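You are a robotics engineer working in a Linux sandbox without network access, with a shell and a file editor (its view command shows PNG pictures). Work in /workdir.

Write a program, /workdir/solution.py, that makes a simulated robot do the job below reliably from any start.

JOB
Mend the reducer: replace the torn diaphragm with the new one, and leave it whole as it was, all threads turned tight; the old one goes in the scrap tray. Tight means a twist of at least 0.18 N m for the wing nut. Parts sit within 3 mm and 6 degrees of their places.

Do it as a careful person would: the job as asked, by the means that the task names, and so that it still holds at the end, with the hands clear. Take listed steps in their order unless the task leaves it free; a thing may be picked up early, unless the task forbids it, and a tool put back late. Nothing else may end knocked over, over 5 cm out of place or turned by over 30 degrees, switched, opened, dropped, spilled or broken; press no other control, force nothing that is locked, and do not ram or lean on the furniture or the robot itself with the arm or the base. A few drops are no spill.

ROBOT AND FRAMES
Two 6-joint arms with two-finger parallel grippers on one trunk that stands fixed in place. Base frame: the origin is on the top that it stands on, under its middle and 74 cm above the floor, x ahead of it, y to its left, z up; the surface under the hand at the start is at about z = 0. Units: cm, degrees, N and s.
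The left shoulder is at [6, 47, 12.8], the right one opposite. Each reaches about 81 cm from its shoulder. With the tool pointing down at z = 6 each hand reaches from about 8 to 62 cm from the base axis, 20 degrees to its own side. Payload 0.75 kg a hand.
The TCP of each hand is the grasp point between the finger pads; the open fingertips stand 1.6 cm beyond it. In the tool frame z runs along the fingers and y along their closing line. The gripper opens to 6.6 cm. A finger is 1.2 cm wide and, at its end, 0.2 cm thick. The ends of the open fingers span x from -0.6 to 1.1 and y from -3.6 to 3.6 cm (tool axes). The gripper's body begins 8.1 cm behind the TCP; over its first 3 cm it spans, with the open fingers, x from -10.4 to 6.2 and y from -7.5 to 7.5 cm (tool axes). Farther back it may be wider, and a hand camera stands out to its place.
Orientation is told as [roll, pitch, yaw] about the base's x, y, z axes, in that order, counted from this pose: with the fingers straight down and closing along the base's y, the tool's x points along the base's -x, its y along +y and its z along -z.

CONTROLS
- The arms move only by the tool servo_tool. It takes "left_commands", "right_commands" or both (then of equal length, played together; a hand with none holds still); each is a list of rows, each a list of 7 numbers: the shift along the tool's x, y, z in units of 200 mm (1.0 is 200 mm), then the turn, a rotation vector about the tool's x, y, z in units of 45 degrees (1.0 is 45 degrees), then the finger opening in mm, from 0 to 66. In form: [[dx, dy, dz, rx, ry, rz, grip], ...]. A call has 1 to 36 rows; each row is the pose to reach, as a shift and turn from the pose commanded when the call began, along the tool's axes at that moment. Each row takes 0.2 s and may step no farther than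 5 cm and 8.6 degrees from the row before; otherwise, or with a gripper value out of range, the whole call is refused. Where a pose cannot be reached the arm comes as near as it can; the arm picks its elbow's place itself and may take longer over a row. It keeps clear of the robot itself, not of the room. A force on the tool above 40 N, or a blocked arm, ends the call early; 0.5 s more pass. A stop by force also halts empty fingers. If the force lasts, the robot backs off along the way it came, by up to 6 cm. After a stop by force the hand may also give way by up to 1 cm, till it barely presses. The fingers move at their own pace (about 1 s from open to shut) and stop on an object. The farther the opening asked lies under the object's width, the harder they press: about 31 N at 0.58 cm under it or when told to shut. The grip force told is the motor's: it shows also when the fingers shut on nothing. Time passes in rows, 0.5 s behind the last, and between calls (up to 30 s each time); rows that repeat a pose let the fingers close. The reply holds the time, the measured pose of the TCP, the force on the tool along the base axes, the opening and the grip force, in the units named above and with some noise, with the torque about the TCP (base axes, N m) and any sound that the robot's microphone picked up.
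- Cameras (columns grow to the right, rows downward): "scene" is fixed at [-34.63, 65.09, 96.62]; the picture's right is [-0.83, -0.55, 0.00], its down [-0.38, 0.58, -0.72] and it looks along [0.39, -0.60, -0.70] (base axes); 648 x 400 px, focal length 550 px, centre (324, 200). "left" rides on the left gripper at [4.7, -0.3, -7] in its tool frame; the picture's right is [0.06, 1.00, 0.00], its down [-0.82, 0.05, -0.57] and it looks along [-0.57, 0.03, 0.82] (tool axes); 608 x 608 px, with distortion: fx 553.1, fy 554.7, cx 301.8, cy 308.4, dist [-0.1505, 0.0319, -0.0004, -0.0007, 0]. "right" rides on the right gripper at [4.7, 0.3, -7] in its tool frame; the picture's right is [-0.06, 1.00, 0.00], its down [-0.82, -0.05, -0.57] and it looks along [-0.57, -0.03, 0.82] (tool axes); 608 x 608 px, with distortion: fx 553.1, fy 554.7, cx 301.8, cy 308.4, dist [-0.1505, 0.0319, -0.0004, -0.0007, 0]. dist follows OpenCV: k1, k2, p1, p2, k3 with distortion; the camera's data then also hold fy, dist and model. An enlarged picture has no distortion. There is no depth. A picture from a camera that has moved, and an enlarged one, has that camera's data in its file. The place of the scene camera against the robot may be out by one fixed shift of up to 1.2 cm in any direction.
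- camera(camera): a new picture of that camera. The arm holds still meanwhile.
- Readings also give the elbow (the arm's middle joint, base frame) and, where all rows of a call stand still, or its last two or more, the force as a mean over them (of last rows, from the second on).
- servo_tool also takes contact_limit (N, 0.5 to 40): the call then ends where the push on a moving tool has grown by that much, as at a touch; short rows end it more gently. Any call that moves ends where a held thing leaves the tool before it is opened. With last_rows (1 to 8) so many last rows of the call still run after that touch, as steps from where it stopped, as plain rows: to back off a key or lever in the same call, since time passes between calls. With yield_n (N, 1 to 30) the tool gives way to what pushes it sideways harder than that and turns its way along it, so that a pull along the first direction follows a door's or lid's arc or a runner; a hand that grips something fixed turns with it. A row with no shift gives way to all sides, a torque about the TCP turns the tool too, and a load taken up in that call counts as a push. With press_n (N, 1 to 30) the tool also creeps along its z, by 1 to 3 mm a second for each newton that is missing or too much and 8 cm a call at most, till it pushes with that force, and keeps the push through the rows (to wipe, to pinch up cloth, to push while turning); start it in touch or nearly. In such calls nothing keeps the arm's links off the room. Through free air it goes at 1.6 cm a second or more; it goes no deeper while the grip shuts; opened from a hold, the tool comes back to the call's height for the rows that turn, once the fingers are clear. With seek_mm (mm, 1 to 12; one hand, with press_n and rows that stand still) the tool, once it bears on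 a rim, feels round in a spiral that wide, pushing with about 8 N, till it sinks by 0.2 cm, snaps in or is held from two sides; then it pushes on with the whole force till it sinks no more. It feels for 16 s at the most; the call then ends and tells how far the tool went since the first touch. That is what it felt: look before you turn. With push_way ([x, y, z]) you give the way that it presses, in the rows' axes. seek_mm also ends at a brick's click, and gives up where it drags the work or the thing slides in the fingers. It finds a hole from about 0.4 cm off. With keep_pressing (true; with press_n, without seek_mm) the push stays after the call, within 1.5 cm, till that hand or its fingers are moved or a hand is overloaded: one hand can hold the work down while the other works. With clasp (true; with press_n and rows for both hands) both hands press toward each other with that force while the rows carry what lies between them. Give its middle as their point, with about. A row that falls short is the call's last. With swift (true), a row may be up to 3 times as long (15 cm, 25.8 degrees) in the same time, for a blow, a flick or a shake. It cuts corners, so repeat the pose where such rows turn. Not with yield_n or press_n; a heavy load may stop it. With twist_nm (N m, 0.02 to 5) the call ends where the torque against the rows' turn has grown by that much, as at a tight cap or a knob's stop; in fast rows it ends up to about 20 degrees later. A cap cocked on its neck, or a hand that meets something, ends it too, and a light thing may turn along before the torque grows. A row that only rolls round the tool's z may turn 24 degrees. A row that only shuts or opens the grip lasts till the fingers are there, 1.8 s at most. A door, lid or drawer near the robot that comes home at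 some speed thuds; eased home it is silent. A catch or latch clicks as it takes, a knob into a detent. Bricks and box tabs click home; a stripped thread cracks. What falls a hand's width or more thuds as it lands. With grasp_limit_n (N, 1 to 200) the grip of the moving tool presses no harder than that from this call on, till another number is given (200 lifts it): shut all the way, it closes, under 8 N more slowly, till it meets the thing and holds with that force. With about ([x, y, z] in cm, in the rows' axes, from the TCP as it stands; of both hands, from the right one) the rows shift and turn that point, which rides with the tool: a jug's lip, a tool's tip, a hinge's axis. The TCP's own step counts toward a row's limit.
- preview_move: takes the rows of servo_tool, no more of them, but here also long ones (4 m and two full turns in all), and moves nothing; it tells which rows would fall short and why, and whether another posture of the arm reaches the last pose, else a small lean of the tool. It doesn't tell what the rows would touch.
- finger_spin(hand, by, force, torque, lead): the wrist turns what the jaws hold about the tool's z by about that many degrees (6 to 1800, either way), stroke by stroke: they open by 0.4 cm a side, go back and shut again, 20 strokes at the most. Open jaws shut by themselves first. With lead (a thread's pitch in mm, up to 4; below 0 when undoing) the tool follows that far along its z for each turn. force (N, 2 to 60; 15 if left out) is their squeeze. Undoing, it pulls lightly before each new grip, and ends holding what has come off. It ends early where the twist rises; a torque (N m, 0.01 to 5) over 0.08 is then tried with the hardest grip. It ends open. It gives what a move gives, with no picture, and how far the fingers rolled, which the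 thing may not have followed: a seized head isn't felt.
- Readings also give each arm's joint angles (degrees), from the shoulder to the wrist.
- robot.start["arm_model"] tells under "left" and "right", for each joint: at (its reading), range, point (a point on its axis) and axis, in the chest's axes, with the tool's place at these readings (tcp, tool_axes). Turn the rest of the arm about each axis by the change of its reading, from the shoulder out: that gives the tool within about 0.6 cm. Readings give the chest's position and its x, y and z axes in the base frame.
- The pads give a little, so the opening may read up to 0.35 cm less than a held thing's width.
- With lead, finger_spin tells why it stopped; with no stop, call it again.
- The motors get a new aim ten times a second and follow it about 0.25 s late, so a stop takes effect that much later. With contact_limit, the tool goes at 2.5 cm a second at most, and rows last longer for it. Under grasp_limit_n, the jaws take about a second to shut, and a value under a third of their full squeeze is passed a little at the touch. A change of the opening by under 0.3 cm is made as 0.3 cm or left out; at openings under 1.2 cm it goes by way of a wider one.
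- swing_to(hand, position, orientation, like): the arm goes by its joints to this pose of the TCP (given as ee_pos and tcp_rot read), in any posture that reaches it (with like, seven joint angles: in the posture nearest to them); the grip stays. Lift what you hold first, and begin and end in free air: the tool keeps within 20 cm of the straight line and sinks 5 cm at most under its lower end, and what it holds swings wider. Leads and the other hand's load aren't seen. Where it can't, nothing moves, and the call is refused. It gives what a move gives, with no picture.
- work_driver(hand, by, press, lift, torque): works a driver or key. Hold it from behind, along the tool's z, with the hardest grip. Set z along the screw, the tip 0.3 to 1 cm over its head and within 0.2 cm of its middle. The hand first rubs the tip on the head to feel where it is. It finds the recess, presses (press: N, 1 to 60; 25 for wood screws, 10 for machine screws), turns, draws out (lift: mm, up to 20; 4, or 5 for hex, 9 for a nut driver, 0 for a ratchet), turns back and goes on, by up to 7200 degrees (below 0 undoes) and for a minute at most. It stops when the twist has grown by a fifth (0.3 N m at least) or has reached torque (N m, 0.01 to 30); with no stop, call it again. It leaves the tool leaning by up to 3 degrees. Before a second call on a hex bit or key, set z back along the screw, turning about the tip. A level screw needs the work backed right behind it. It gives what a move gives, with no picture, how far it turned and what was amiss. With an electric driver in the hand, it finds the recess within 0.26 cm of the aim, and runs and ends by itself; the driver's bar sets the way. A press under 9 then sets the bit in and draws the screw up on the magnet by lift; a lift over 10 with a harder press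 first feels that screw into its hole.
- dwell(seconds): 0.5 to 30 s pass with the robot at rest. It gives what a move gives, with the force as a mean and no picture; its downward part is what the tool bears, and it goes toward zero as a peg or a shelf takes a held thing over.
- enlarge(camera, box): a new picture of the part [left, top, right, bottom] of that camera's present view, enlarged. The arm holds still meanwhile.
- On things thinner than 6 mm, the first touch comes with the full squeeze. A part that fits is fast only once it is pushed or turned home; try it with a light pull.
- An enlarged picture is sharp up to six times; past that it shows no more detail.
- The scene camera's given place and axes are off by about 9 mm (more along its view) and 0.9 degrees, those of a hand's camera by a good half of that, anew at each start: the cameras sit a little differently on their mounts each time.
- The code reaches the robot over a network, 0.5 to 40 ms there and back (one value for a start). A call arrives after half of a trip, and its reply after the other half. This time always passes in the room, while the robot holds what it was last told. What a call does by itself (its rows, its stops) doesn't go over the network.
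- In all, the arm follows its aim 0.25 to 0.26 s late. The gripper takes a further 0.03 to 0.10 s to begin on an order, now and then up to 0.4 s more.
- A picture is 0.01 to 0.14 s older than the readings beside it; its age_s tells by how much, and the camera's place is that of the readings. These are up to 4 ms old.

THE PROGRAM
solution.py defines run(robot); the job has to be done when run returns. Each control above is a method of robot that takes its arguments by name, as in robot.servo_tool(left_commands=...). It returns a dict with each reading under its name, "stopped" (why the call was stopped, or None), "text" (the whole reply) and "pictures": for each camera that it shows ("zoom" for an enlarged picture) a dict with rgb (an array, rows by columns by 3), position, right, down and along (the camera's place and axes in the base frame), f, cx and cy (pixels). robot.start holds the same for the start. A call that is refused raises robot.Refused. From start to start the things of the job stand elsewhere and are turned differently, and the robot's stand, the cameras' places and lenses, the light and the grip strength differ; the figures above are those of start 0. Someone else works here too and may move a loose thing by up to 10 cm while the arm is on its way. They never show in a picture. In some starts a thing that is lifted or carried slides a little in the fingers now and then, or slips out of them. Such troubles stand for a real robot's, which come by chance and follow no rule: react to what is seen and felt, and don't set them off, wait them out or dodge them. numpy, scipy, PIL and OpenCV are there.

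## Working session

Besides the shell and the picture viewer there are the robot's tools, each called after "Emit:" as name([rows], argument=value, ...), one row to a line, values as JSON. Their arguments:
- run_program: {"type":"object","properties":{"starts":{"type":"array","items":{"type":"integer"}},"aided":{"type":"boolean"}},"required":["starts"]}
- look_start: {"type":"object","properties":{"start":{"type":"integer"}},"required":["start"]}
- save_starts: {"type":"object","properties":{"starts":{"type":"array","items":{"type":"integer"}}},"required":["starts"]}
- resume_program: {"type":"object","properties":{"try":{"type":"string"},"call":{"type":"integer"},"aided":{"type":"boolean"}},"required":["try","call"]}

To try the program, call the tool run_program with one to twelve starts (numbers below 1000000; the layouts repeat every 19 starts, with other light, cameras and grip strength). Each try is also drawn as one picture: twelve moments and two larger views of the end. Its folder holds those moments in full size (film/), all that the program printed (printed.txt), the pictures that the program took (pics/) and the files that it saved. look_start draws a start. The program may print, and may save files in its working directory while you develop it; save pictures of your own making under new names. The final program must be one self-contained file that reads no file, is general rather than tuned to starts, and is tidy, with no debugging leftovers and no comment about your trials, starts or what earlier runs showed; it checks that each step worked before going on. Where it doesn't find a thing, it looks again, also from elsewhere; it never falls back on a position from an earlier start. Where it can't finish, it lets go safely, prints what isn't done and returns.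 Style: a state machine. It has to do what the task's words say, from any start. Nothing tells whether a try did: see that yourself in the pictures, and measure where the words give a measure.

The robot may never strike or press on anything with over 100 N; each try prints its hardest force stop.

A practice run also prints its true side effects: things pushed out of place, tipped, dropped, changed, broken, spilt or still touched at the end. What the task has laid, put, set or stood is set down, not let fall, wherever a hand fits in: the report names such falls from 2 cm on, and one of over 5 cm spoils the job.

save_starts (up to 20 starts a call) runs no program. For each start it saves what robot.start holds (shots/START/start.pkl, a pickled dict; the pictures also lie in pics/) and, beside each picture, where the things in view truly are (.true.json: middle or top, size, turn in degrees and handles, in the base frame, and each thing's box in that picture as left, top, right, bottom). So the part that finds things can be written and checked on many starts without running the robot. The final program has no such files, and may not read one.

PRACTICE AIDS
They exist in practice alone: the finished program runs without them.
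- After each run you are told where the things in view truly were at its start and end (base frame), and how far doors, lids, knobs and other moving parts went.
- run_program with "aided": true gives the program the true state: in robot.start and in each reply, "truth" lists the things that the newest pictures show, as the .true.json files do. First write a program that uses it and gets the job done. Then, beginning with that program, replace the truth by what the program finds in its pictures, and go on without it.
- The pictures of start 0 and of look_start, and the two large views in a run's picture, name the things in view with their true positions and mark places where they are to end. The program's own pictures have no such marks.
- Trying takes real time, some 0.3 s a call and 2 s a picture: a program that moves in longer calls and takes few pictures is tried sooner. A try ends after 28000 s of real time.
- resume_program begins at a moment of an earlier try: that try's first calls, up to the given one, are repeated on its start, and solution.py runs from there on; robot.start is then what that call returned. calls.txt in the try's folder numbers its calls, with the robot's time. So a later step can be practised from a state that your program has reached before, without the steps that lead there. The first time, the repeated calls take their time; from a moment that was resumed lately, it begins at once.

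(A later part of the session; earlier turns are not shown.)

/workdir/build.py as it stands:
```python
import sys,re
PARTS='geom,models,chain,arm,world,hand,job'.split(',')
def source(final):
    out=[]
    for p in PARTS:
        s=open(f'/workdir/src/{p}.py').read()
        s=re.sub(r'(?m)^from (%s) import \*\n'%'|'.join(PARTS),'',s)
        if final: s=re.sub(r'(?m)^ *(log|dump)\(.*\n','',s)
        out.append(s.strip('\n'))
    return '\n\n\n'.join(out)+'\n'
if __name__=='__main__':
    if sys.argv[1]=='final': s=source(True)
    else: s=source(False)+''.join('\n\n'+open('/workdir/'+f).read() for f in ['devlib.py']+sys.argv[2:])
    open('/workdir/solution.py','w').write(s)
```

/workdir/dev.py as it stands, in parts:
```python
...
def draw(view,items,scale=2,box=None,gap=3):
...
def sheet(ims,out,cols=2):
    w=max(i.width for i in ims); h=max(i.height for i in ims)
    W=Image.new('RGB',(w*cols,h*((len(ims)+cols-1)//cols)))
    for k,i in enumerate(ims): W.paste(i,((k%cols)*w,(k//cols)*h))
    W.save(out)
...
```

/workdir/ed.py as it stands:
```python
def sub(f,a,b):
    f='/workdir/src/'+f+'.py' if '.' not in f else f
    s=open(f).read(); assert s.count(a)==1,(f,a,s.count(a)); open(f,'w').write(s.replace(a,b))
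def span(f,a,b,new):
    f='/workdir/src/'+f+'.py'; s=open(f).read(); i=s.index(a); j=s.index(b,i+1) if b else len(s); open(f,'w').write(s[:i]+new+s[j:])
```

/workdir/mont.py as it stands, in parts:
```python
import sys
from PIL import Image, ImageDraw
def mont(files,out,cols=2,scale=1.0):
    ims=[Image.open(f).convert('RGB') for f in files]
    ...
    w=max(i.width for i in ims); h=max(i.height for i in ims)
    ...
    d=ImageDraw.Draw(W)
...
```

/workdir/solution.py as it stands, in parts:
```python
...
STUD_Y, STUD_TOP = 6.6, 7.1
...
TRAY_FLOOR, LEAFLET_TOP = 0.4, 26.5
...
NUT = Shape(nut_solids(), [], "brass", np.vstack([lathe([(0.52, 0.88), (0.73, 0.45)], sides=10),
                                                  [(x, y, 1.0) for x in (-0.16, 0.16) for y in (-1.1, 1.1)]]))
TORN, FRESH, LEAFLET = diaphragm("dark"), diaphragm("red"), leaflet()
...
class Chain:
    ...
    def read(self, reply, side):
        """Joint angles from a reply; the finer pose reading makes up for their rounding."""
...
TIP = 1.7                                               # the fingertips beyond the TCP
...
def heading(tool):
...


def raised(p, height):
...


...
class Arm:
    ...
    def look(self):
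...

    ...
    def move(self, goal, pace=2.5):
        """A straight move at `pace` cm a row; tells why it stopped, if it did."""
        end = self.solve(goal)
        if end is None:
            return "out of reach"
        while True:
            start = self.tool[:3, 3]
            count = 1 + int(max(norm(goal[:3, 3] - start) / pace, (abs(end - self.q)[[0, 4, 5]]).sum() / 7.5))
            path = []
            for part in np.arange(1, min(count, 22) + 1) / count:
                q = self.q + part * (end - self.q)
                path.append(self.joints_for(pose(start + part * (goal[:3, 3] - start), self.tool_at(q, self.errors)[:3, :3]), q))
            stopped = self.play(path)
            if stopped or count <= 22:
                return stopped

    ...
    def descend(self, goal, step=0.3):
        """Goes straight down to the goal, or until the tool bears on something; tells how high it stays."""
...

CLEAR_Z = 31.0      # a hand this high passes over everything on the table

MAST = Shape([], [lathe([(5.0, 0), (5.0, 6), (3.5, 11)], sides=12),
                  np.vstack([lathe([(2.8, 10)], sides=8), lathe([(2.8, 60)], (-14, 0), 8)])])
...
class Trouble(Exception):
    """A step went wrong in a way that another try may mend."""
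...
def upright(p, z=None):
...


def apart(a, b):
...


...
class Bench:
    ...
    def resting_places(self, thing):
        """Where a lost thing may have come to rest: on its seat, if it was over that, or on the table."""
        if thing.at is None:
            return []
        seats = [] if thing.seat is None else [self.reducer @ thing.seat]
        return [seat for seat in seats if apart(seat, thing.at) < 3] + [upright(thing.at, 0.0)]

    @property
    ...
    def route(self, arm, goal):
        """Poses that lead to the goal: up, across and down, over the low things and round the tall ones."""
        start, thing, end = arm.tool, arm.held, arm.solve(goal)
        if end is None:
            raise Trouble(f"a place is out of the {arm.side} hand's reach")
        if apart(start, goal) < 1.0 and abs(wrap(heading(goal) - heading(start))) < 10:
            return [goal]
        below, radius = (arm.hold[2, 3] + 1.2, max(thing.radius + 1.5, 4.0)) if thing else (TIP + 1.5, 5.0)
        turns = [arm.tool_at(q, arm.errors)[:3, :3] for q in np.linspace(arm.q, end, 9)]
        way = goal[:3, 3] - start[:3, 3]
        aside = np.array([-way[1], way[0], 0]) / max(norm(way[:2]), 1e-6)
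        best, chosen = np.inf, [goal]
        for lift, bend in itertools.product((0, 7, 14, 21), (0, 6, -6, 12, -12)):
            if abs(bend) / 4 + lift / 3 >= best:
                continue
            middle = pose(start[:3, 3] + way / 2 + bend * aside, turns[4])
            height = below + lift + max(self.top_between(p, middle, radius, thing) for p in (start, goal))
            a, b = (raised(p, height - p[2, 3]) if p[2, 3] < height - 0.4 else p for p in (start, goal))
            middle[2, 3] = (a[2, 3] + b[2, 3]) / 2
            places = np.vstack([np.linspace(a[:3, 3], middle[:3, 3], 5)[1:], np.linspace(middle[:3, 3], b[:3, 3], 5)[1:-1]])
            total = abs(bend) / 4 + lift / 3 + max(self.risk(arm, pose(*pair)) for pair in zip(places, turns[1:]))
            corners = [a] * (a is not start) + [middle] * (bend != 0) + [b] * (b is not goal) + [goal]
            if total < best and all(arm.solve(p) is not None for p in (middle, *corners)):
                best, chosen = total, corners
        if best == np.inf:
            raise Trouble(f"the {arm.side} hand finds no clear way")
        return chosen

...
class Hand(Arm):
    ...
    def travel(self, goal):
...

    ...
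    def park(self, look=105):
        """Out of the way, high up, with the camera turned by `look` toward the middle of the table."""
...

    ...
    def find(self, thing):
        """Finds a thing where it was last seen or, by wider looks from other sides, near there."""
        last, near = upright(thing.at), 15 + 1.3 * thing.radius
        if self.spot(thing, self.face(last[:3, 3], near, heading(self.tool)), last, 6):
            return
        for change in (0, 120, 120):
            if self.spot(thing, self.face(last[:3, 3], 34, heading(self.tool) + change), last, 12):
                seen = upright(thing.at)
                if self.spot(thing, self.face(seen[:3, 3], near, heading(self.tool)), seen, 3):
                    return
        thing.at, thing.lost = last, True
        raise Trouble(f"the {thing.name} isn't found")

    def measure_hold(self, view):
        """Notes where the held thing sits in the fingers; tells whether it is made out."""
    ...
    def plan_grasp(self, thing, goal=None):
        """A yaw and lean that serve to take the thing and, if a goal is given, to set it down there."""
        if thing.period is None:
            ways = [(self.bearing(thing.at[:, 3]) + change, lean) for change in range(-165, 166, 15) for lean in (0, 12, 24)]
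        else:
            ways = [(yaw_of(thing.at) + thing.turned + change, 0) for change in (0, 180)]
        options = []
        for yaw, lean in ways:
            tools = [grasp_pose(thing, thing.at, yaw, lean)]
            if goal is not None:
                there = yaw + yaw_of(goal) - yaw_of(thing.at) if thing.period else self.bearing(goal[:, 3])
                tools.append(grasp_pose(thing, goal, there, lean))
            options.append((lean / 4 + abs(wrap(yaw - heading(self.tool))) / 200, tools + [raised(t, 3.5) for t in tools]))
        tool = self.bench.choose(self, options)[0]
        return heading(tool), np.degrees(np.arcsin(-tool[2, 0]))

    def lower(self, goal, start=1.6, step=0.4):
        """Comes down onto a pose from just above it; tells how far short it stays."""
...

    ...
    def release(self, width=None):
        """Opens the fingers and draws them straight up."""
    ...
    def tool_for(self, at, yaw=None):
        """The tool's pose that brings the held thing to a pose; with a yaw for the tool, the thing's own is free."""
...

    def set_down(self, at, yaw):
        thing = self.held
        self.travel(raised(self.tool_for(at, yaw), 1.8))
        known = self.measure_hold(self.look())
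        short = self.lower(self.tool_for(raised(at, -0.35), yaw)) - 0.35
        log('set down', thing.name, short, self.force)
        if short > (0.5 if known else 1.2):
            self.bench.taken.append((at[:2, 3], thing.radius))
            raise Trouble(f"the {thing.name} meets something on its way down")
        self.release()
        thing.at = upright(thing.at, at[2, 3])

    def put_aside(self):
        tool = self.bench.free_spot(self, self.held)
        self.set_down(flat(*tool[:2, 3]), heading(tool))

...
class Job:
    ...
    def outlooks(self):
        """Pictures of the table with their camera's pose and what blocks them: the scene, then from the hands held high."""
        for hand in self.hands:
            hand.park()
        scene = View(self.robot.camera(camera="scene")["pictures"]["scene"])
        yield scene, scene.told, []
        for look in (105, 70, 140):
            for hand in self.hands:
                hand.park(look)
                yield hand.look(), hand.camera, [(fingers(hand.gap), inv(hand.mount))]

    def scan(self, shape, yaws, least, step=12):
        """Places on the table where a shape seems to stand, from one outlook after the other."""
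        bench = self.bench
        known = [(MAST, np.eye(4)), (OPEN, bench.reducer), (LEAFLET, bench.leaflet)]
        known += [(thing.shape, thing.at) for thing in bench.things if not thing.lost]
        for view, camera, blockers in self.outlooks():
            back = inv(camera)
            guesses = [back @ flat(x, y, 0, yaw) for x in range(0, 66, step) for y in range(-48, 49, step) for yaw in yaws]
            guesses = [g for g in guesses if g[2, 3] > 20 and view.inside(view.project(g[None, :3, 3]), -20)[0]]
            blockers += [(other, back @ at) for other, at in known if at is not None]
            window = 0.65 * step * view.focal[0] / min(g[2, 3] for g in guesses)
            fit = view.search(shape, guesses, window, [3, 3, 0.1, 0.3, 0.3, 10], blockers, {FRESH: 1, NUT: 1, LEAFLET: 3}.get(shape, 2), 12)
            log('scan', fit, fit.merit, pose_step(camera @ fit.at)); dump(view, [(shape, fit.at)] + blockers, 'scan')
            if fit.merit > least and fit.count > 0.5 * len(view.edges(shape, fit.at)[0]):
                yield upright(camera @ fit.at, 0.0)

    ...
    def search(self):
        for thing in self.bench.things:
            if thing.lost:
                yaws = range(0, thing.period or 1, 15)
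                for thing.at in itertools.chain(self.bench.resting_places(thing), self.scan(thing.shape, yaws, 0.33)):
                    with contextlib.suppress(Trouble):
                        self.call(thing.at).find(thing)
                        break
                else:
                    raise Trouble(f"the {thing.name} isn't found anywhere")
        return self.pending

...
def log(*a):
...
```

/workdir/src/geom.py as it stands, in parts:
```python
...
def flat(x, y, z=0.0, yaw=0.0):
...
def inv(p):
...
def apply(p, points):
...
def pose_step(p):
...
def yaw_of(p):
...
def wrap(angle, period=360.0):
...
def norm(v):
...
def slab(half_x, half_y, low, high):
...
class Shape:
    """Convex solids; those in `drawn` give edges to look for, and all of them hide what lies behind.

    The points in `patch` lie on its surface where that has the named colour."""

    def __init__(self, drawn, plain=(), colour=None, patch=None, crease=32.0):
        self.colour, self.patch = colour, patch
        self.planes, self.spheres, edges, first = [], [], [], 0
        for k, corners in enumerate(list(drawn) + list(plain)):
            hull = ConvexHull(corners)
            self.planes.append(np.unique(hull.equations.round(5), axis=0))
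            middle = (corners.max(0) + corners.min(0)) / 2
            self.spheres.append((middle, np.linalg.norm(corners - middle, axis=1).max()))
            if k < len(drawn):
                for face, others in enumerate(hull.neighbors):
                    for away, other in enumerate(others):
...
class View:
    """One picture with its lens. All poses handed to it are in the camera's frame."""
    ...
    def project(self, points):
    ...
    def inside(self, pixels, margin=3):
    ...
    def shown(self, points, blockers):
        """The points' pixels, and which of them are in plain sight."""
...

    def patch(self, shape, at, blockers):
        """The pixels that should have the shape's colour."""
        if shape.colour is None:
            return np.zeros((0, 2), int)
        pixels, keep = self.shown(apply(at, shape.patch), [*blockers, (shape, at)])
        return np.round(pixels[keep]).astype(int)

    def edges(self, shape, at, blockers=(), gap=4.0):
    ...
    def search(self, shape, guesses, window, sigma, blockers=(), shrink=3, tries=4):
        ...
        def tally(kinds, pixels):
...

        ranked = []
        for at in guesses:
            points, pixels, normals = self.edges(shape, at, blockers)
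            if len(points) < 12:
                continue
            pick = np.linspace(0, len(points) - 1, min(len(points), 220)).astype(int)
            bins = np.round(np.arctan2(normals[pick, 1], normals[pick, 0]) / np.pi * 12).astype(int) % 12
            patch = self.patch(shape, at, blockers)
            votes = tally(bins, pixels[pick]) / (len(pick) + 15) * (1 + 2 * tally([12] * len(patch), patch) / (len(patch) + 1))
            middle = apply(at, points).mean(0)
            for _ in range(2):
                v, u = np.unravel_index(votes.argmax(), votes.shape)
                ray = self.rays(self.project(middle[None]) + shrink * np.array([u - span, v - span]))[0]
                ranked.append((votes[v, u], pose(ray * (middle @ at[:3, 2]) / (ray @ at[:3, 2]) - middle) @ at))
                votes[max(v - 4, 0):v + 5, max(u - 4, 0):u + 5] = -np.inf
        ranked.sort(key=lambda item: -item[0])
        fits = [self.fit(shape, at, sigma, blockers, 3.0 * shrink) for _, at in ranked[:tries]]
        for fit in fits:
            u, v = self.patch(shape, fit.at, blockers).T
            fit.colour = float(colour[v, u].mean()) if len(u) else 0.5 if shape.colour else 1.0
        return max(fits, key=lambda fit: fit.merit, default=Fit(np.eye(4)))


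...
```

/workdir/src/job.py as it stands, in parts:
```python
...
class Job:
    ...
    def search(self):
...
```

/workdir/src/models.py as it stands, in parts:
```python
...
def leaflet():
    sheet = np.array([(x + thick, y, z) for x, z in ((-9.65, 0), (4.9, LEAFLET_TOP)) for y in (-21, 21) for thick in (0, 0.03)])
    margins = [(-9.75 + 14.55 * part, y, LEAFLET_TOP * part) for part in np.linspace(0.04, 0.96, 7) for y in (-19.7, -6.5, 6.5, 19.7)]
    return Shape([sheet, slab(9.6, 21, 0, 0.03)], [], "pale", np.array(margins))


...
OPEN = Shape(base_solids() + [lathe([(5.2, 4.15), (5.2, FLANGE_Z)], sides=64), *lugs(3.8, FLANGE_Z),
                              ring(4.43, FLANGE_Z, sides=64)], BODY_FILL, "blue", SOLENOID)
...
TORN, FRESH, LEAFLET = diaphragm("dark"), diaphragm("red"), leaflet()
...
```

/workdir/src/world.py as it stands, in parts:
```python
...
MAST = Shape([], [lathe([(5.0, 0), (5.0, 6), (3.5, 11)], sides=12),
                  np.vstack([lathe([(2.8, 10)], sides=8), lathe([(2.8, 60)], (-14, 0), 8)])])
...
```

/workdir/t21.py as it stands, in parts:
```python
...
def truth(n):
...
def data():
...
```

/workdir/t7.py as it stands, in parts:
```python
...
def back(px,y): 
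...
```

View /workdir/tmp/m.png

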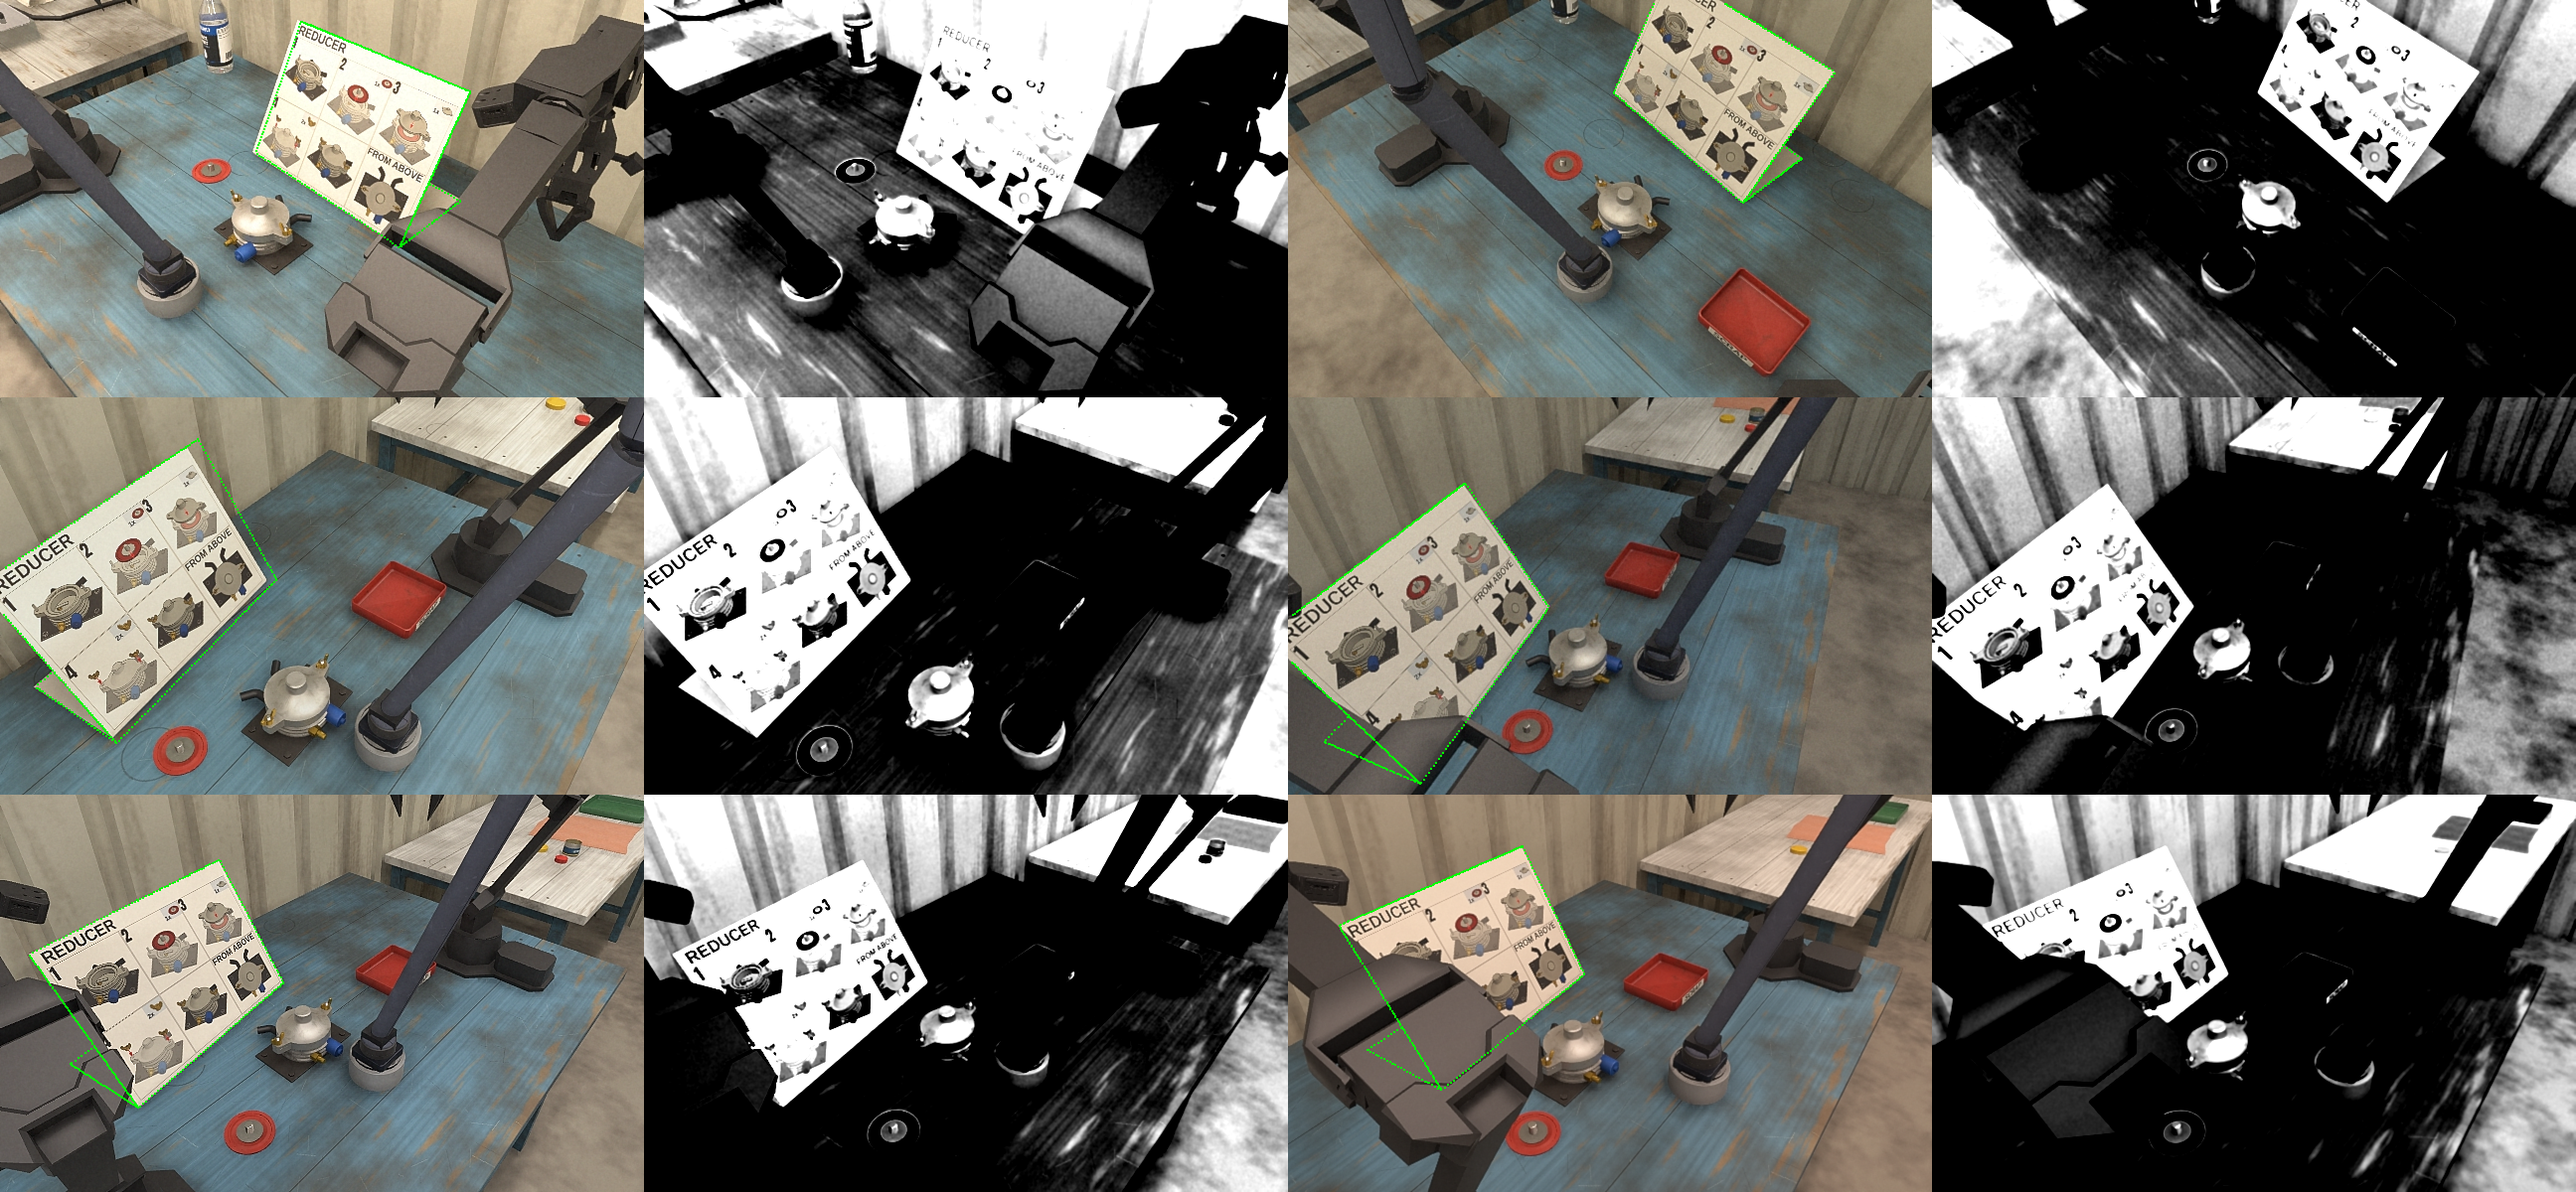

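```bash
cd /workdir && mkdir -p old/src5 && cp src/*.py old/src5/ && python3 - <<'E'
from ed import *
sub('geom','''    The points in `patch` lie on its surface where that has the named colour."""

    def __init__(self, drawn, plain=(), colour=None, patch=None, crease=32.0):
        self.colour, self.patch = colour, patch
''','''    The points in `patch` lie on its surface where that has the named colour, those in `halo` beside it."""

    def __init__(self, drawn, plain=(), colour=None, patch=(), halo=(), crease=32.0):
        self.colour, self.patch, self.halo = colour, np.reshape(patch, (-1, 3)), np.reshape(halo, (-1, 3))
''')
sub('geom','''    def patch(self, shape, at, blockers):
        """The pixels that should have the shape's colour."""
        if shape.colour is None:
            return np.zeros((0, 2), int)
        pixels, keep = self.shown(apply(at, shape.patch), [*blockers, (shape, at)])
        return np.round(pixels[keep]).astype(int)
''','''    def patches(self, shape, at, blockers):
        """The pixels that should have the shape's colour, and those that should not."""
        pixels, keep = self.shown(apply(at, np.vstack([shape.patch, shape.halo])), [*blockers, (shape, at)])
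        own = np.arange(len(pixels)) < len(shape.patch)
        return [np.round(pixels[keep & side]).astype(int) for side in (own, ~own)]
''')
sub('geom','''            patch = self.patch(shape, at, blockers)
            votes = tally(bins, pixels[pick]) / (len(pick) + 15) * (1 + 2 * tally([12] * len(patch), patch) / (len(patch) + 1))
''','''            patch, halo = (tally([12] * len(p), p) / (len(p) + 1) for p in self.patches(shape, at, blockers))
            votes = tally(bins, pixels[pick]) / (len(pick) + 15) * (1 + 2 * np.maximum(patch - 2 * halo, 0))
''')
sub('geom','''            u, v = self.patch(shape, fit.at, blockers).T
            fit.colour = float(colour[v, u].mean()) if len(u) else 0.5 if shape.colour else 1.0
''','''            patch, halo = (colour[p[:, 1], p[:, 0]] for p in self.patches(shape, fit.at, blockers))
            fit.colour = patch.mean() if len(patch) else 0.5 if shape.colour else 1.0
            fit.colour = max(0.0, fit.colour - 2 * halo.sum() / (len(halo) + 1))
''')
sub('models','''    return Shape([sheet, slab(9.6, 21, 0, 0.03)], [], "pale", np.array(margins))''','''    beside = [(x, side * y, 0) for x in (-7.5, -5.5) for y in (24, 26, 28) for side in (-1, 1)]
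    return Shape([sheet, slab(9.6, 21, 0, 0.03)], [], "pale", margins, beside)''')
E
cat > t21b.py <<'E'
from t21 import *
ims=[]
for d,n,pic,red in data():
        T=truth(n)
        off=red[:2,3]-T['reducer cover']['centre'][:2]; t=T['leaflet']; ref=flat(*(t['centre'][:2]+off),0,t['yaw']+90)
        o=[]
        view=View(pic); back=inv(view.told); step=12
        for sig in ([3,3,1,1,1,10],):
            guesses=[back@flat(x,y,0,yaw) for x in range(0,66,step) for y in range(-48,49,step) for yaw in range(-48,49,8)]
            guesses=[g for g in guesses if g[2,3]>20 and view.inside(view.project(g[None,:3,3]),-20)[0]]
            bl=[(MAST,back),(OPEN,back@red)]
            fit=view.search(LEAFLET,guesses,0.65*step*view.focal[0]/min(g[2,3] for g in guesses),sig,bl,3,12)
            e=pose_step(inv(ref)@view.told@fit.at)[[0,1,2,5]]
            o+=['%.2f %.2f'%(fit.merit,fit.colour),e]
        print(d[5:],*o,flush=True)
        if norm(e[:2])>2.5: ims.append(draw(view,[(LEAFLET,fit.at),(LEAFLET,back@ref)],0.7))
if ims: sheet(ims[:9],'tmp/m.png',3)
E
python3 t21b.py
```

```text
032_start12 0.91 0.93 [ 0.6 -0.3  0.   0.2]
032_start4 0.91 1.00 [ 0.7 -0.2 -0.6  0.4]
032_start5 0.90 1.00 [ 1.  -0.8 -1.5  0.9]
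032_start6 0.87 0.91 [0.1 0.3 0.7 0.1]
033_start13 0.65 0.88 [0.1 0.4 0.1 0.3]
033_start4 0.91 1.00 [ 0.7 -0.2 -0.6  0.4]
033_start5 0.90 1.00 [ 1.  -0.8 -1.5  0.9]
033_start8 0.76 0.82 [-0.8 -1.1  2.1  0.7]
034_start20 0.91 1.00 [ 0.3 -0.6 -0.1  0.1]
034_start21 0.89 0.94 [ 0.6  0.6 -1.   0.5]
034_start22 0.89 1.00 [-0.5 -1.   1.6  0.1]
034_start8 0.76 0.82 [-0.8 -1.1  2.1  0.7]
035_start21 0.89 0.94 [ 0.6  0.6 -1.   0.5]
035_start23 0.71 0.56 [ 0.7 -1.2 -0.7  0.2]
035_start25 0.78 0.89 [-0.1  0.   1.2 -1. ]
035_start26 0.90 1.00 [-0.6 -0.9  2.3 -0.5]
035_start27 0.90 1.00 [ 1.3 -1.3 -1.3 -0.5]
035_start28 0.90 0.99 [ 0.8 -0.7 -1.1 -0.8]
036_start25 0.78 0.90 [-0.1  0.   1.2 -1. ]
036_start29 0.85 0.95 [-0.1  0.   0.   0.4]
036_start30 0.84 1.00 [ 1.  -1.3 -3.5 -0. ]
036_start31 0.75 0.78 [-0.4 -0.3  1.   0.8]
036_start33 0.57 0.90 [ 0.2 -0.4 -0.7  0.4]
036_start34 0.78 0.86 [ 0.7 -0.5 -1.3  0.4]
036_start35 0.91 0.88 [-0.5 -0.8  0.8 -0.6]
036_start36 0.62 0.87 [ 0.9 -1.2 -1.5  0.1]
036_start37 0.43 0.54 [ 0.5 -1.6 -1.   2.4]
036_start38 0.91 1.00 [ 0.3 -0.  -0.1  0.4]
036_start43 0.89 1.00 [-0.3  0.3  0.8  0.1]
036_start47 0.89 1.00 [ 1.  -0.9 -1.9 -0. ]
```

```bash
cd /workdir && cat t17.py; grep -n "SCRAP_TORN" -A22 runs/036_start34/log.txt | cut -c1-190 | head -50
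```

```text
from dev import *
from arm import *
np.set_printoptions(suppress=True,precision=2,linewidth=220)
d=f'runs/{sys.argv[1]}'
C,start=pickle.load(open(d+'/calls.pkl','rb')); M=[]
f=open(d+'/meta.pkl','rb')
try:
    while True: M.append(pickle.load(f))
except EOFError: pass
class R: pass
r=R(); r.start=start; arms={s:Arm(r,s) for s in('left','right')}
lo,hi=int(sys.argv[2]),int(sys.argv[3]); prev={}
for n,k,rep,st in C:
    side='left' if 'left_commands' in k else 'right'; a=arms[side]; a.note(rep)
    if lo<=n<=hi:
        m=[m for m in M if m['side']==side and m['call']>hi]; m=m[0] if m else [m for m in M if m['side']==side][-1]
        a.errors=m['errors']; t=a.tool
        print(n,[f for f in st if f not in('send','play')][0][:8].ljust(8),t[:3,3],'tilt %.1f'%tilt_of(t@pose(axes=DOWN)),'dq',(a.q-prev[side])[:5],'F',a.force,a.gap,'S' if rep['stopped'] else '')
    prev[side]=a.q
73:[32 c286] ===== SCRAP_TORN
74-[32 c289] spot scrap tray 0.80/619/c1.0 [ 28.   -20.53   0.07  -0.23  -0.     0.65]
75-[33 c291] spot torn diaphragm 0.72/401/c0.9 [27.36 10.5   4.58 -0.08 -0.08  2.17]
76-[34 c293] spot torn diaphragm 0.55/433/c0.9 [27.38 10.48  4.59  0.11 -0.05  3.1 ]
77-[35 c303] hold torn diaphragm 0.58/517/c0.9 [ -0.21   0.03  -2.5   -6.14  10.78 -64.32] 1.17
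78-[36 c307] hold torn diaphragm 0.10/479/c0.1 [ -0.66   0.08  -2.44  -6.37  12.89 -64.51] 1.11
79-[37 c307] hold torn diaphragm 0.10/457/c0.0 [  0.44   0.04  -2.41   7.66 -12.23 -64.62] 1.11
80-[38 c313] set down torn diaphragm 1.51 [-0.2  0.1 10.9]
81-[38 c313] TROUBLE the torn diaphragm meets something on its way down
82-[38 c313] ===== RECOVER
83-[38 c317] hold torn diaphragm 0.06/444/c1.0 [ -0.86  -0.14  -2.81  -5.35  11.66 -64.99] 0.84
84-[39 c317] hold torn diaphragm 0.07/390/c0.8 [  0.16  -0.09  -2.93   8.13 -11.72 -65.08] 0.84
85-[40 c318] set down torn diaphragm 1.49 [-0.2 -1.6  8.8]
86-[40 c318] TROUBLE the torn diaphragm meets something on its way down
87-[40 c318] ===== RECOVER
88-[40 c320] hold torn diaphragm 0.05/445/c0.9 [ -0.83   0.2   -2.37  -7.88   9.02 -64.03] 0.85
89-[41 c320] hold torn diaphragm 0.05/432/c0.9 [  0.78   0.05  -2.39   7.41 -10.7  -64.33] 0.85
90-[42 c322] set down torn diaphragm 1.26 [-0.4 -2.7 12.9]
91-[42 c322] TROUBLE the torn diaphragm meets something on its way down
92-[42 c322] ===== RECOVER
93-[42 c326] hold torn diaphragm 0.05/543/c0.9 [  0.26  -0.18  -2.57  -7.83   6.86 -63.91] 0.84
94-[43 c326] hold torn diaphragm 0.06/418/c0.9 [  0.99   0.14  -2.48   8.33  -9.17 -63.92] 0.84
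95-[44 c327] set down torn diaphragm 1.37 [-0.4  0.7  8.3]
```

```bash
cd /workdir && python3 t17.py 036_start34 293 314; cat runs/036_start34/calls.txt | sed -n 303,309p | cut -c1-260; python3 - <<'E'
import pickle,numpy as np
np.set_printoptions(suppress=True,precision=2,linewidth=200)
C,s=pickle.load(open('/workdir/runs/036_start34/calls.pkl','rb'))
for n,k,r,st in C:
    if 303<=n<=307: print(n,st,np.array(k.get('right_commands'))*[20,20,20,45,45,45,1],r['stopped'],r['right_joint angles'])
E
python3 mont.py tmp/m.png 3 0.8 runs/036_start34/d034_spot.jpg runs/036_start34/d035_hold.jpg runs/036_start34/d036_hold.jpg
```

```text
294 move     [27.22 10.13  8.93] tilt 11.5 dq [ 0.15  0.66  2.25 -0.44 -2.39] F [-0.6 -3.2  2.1] 3.3 
295 trim     [27.28 10.05  8.28] tilt 11.4 dq [ 0.03 -0.02  1.26 -0.34 -1.13] F [ 7.9 17.6  1. ] 3.3 
296 trim     [27.19 10.09  7.74] tilt 11.5 dq [-0.03  0.01  1.02  0.38 -1.06] F [-4.  -8.2 -0.2] 3.3 
297 trim     [27.11 10.18  7.4 ] tilt 11.6 dq [ 0.13  0.06  0.55 -0.1  -0.75] F [1.3 2.7 2.8] 3.3 
298 trim     [27.12 10.11  7.29] tilt 11.4 dq [-0.    0.03  0.13 -0.1   0.03] F [-2.7 -7.8 -0.2] 3.3 
299 trim     [27.32 10.11  7.04] tilt 11.6 dq [-0.02  0.14  0.24 -0.49 -0.51] F [1.8 1.9 4.1] 3.3 
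300 relax    [27.34 10.13  7.07] tilt 11.7 dq [ 0.    0.02 -0.08 -0.05 -0.  ] F [ 0.61  2.14 -0.09] 3.3 
301 set_grip [27.35 10.17  7.08] tilt 11.8 dq [-0.01 -0.02  0.03  0.05 -0.14] F [1.9  5.35 0.79] 1.17 
302 move     [27.17 10.1  10.18] tilt 11.6 dq [-0.02 -0.28 -5.41  0.51  5.88] F [ -5.1 -11.7  -4.4] 1.17 
304 move     [27.14 10.08 10.74] tilt 11.2 dq [-0.01  0.51 -2.09  0.1   1.9 ] F [ -7.7 -16.7  -3.9] 1.17 
305 move     [ 27.86 -20.71  10.83] tilt 11.7 dq [-20.63 -54.36  84.2   -0.22 -30.33] F [ 6.1  6.6 -1.4] 1.11 
306 move     [ 27.84 -20.63   4.99] tilt 12.2 dq [  0.11   6.05   6.01  -0.07 -12.51] F [-1.1  0.7  8.6] 1.11 
308 move     [ 28.05 -20.69   4.63] tilt 12.9 dq [-0.    0.31  0.6  -0.91 -1.56] F [ 0.  -1.5 14.4] 0.92 
309 settle   [ 28.   -20.7    4.43] tilt 12.6 dq [ 0.04  0.35 -0.    0.   -0.03] F [-5.8 -7.7 11.6] 0.87 
310 settle   [ 28.17 -20.25   4.51] tilt 12.1 dq [ 0.02  0.84 -1.37  0.8   1.  ] F [-5.4 -7.1 11.1] 0.85 
311 settle   [ 28.14 -20.28   4.47] tilt 12.4 dq [ 0.01 -0.2   0.42 -0.03 -0.6 ] F [3.9 4.  6.4] 0.85 
312 settle   [ 27.73 -20.77   4.4 ] tilt 12.3 dq [ 0.1  -0.86  1.24 -0.38 -0.19] F [ 6.4  5.5 -2.7] 0.85 
313 trim     [ 27.85 -20.68   4.4 ] tilt 13.0 dq [-0.07 -0.1   0.27  0.02 -0.94] F [-0.2  0.1 10.9] 0.85 
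314 move     [ 27.87 -20.75   6.24] tilt 12.7 dq [ 0.02 -2.22 -1.7  -0.26  4.26] F [ 1.   1.6 -6.3] 0.85 
303 566.4 s camera
304 567.5 s servo_tool
305 570.8 s servo_tool
306 572.5 s servo_tool
307 572.6 s camera
308 573.8 s servo_tool
309 574.7 s servo_tool
304 ['send', 'play', 'move', 'go', 'travel'] [[ 0.1  -0.01  0.27  0.02  0.86 -0.02  0.  ]
 [ 0.1  -0.01  0.27  0.02  0.86 -0.02  0.  ]] None [66.7, 49.3, 0.0, 36.3, 1.3, 84.2, 1.3]
305 ['send', 'play', 'move', 'go', 'travel'] [[  1.88  -0.94  -2.31   0.32  -1.73   1.87   0.  ]
 [  4.    -1.92  -2.61   0.7   -1.75   3.54   0.  ]
 [  6.13  -2.9   -2.92   1.07  -1.76   5.18   0.  ]
 [  8.26  -3.88  -3.24   1.44  -1.78   6.79   0.  ]
 [ 10.39  -4.86  -3.55   1.81  -1.79   8.39   0.  ]
 [ 12.52  -5.84  -3.88   2.18  -1.81   9.98   0.  ]
 [ 14.64  -6.82  -4.21   2.55  -1.84  11.55   0.  ]
 [ 16.77  -7.8   -4.54   2.91  -1.86  13.11   0.  ]
 [ 18.89  -8.77  -4.88   3.28  -1.88  14.49   0.  ]
 [ 21.01  -9.74  -5.22   3.61  -1.92  16.04   0.  ]
 [ 23.13 -10.72  -5.57   3.97  -1.95  17.58   0.  ]
 [ 25.25 -11.69  -5.93   4.31  -2.    19.11   0.  ]
 [ 27.36 -12.66  -6.29   4.66  -2.05  20.62   0.  ]
 [ 27.36 -12.66  -6.29   4.66  -2.05  20.62   0.  ]] None [46.1, -5.1, 0.0, 120.5, 1.1, 53.9, 0.9]
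306 ['send', 'play', 'move', 'go', 'travel'] [[ 0.5   0.08  2.01  0.1   1.41  0.11  0.  ]
 [ 0.77  0.04  3.21  0.2   1.41  0.23  0.  ]
 [ 1.04  0.    4.41  0.29  1.41  0.34  0.  ]
 [ 1.32 -0.04  5.61  0.38  1.4   0.44  0.  ]
 [ 1.59 -0.08  6.81  0.47  1.4   0.54  0.  ]
 [ 1.59 -0.08  6.81  0.47  1.4   0.54  0.  ]] None [46.2, 1.0, 0.0, 126.5, 1.0, 41.4, 1.3]
```

View /workdir/tmp/m.png

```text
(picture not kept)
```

```bash
cd /workdir && grep -c halo src/geom.py && python3 - <<'E'
from ed import *
# leaflet: looser fit
sub('job','''    def scan(self, shape, yaws, least, step=12):
        """Places on the table where a shape seems to stand, from one outlook after the other."""
        bench = self.bench
''','''    def scan(self, shape, yaws, least):
        """Places on the table where a shape seems to stand, from one outlook after the other."""
        bench, step = self.bench, 12
        shrink = {FRESH: 1, NUT: 1, LEAFLET: 3}.get(shape, 2)
        sigma = [3, 3, 1, 1, 1, 10] if shape is LEAFLET else [3, 3, 0.1, 0.3, 0.3, 10]
''')
sub('job','''window, [3, 3, 0.1, 0.3, 0.3, 10], blockers, {FRESH: 1, NUT: 1, LEAFLET: 3}.get(shape, 2), 12)''','''window, sigma, blockers, shrink, 12)''')
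# carrying
sub('world','''CLEAR_Z = 31.0      # a hand this high passes over everything on the table
''','''CLEAR_Z = 31.0      # a hand this high passes over everything on the table
HEADROOM = 2.5      # between a carried thing and what it passes over
''')
sub('world','(arm.hold[2, 3] + 1.2, max(thing.radius + 1.5, 4.0)) if thing else (TIP + 1.5, 5.0)','(arm.hold[2, 3] + HEADROOM, max(thing.radius + 2, 4.0)) if thing else (TIP + 1.5, 5.0)')
sub('arm','''            count = 1 + int(max(norm(goal[:3, 3] - start) / pace, (abs(end - self.q)[[0, 4, 5]]).sum() / 7.5))
''','''            swing = abs(end - self.q)
            count = 1 + int(max(norm(goal[:3, 3] - start) / pace, swing[[0, 4, 5]].sum() / 7.5, swing[1:3].max() / (2 * pace)))
''')
sub('hand','''            options.append((lean / 4 + abs(wrap(yaw - heading(self.tool))) / 200, tools + [raised(t, 3.5) for t in tools]))
''','''            tools += [raised(t, STUD_TOP + HEADROOM - at[2, 3]) for t, at in zip(tools, (thing.at, goal))]
            options.append((lean / 4 + abs(wrap(yaw - heading(self.tool))) / 200, tools))
''')
# resting places
sub('world','''        """Where a lost thing may have come to rest: on its seat, if it was over that, or on the table."""
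        if thing.at is None:
            return []
        seats = [] if thing.seat is None else [self.reducer @ thing.seat]
        return [seat for seat in seats if apart(seat, thing.at) < 3] + [upright(thing.at, 0.0)]
''','''        """Where a lost thing may have come to rest: on its seat or in the tray, if it was near there, or on the table."""
        if thing.at is None:
            return []
        places = [upright(thing.at, 0.0)]
        if thing is not self.tray and not self.tray.lost and apart(self.tray.at, thing.at) < self.tray.radius:
            places.insert(0, upright(thing.at, TRAY_FLOOR))
        if thing.seat is not None and apart(self.reducer @ thing.seat, thing.at) < 3:
            places.insert(0, self.reducer @ thing.seat)
        return places
''')
# find keeps the yaw
sub('hand','''                seen = upright(thing.at)
''','''                seen = flat(*thing.at[:3, 3], yaw_of(last))
''')
sub('job','''                yaws = range(0, thing.period or 1, 15)
                for thing.at in itertools.chain(self.bench.resting_places(thing), self.scan(thing.shape, yaws, 0.33)):
                    with contextlib.suppress(Trouble):
''','''                yaws, yaw = range(0, thing.period or 1, 15), 0.0 if thing.at is None else yaw_of(thing.at)
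                for at in itertools.chain(self.bench.resting_places(thing), self.scan(thing.shape, yaws, 0.33)):
                    thing.at = flat(*at[:3, 3], yaw)
                    with contextlib.suppress(Trouble):
''')
# set_down
span('hand','    def set_down(self','    def put_aside','''    def shed(self):
        """Lets a thing that isn't under control down until it touches, and lets go of it."""
        thing = self.held
        self.descend(raised(self.tool, -(self.tool @ self.hold)[2, 3]), 0.5)
        self.release(thing.width + 2.5)
        thing.lost = True

    def set_down(self, at, yaw):
        thing = self.held
        self.travel(raised(self.tool_for(at, yaw), 4.0))
        if not self.measure_hold(self.look()):
            self.shed()
            raise Trouble(f"the {thing.name} has turned in the fingers")
        short = self.lower(self.tool_for(raised(at, -0.35), yaw)) - 0.35
        log('set down', thing.name, short, self.force)
        if short > 0.5:
            self.bench.taken.append((at[:2, 3], thing.radius))
            raise Trouble(f"the {thing.name} meets something on its way down")
        self.release()
        thing.at = upright(thing.at, at[2, 3])

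''')
sub('job','''        for hand in self.hands:
            with contextlib.suppress(Trouble, self.robot.Refused):
                if hand.held is not None:
                    hand.put_aside()
                hand.park()
''','''        for hand in self.hands:
            for let_go in (hand.put_aside, hand.shed):
                with contextlib.suppress(Trouble, self.robot.Refused):
                    if hand.held is not None:
                        let_go()
            with contextlib.suppress(Trouble, self.robot.Refused):
                hand.park()
''')
E
grep -h " hold " runs/036_*/log.txt | awk '{for(i=1;i<=NF;i++) if($i ~ /\/c/){split($i,a,"/"); print $4,$5~/^[a-z]/?$5:"",int(a[1]*10)/10}}' | sort | uniq -c; python3 build.py dev && python3 -c "import ast;ast.parse(open('solution.py').read())"
```

```text
8
      1 cover  0.5
     25 cover  0.6
     31 cover  0.7
     21 new diaphragm 0.7
     12 new diaphragm 0.8
     14 torn diaphragm 0
      2 torn diaphragm 0.1
      1 torn diaphragm 0.5
      5 torn diaphragm 0.6
     17 torn diaphragm 0.7
     48 wing nut 0.6
     68 wing nut 0.7
```

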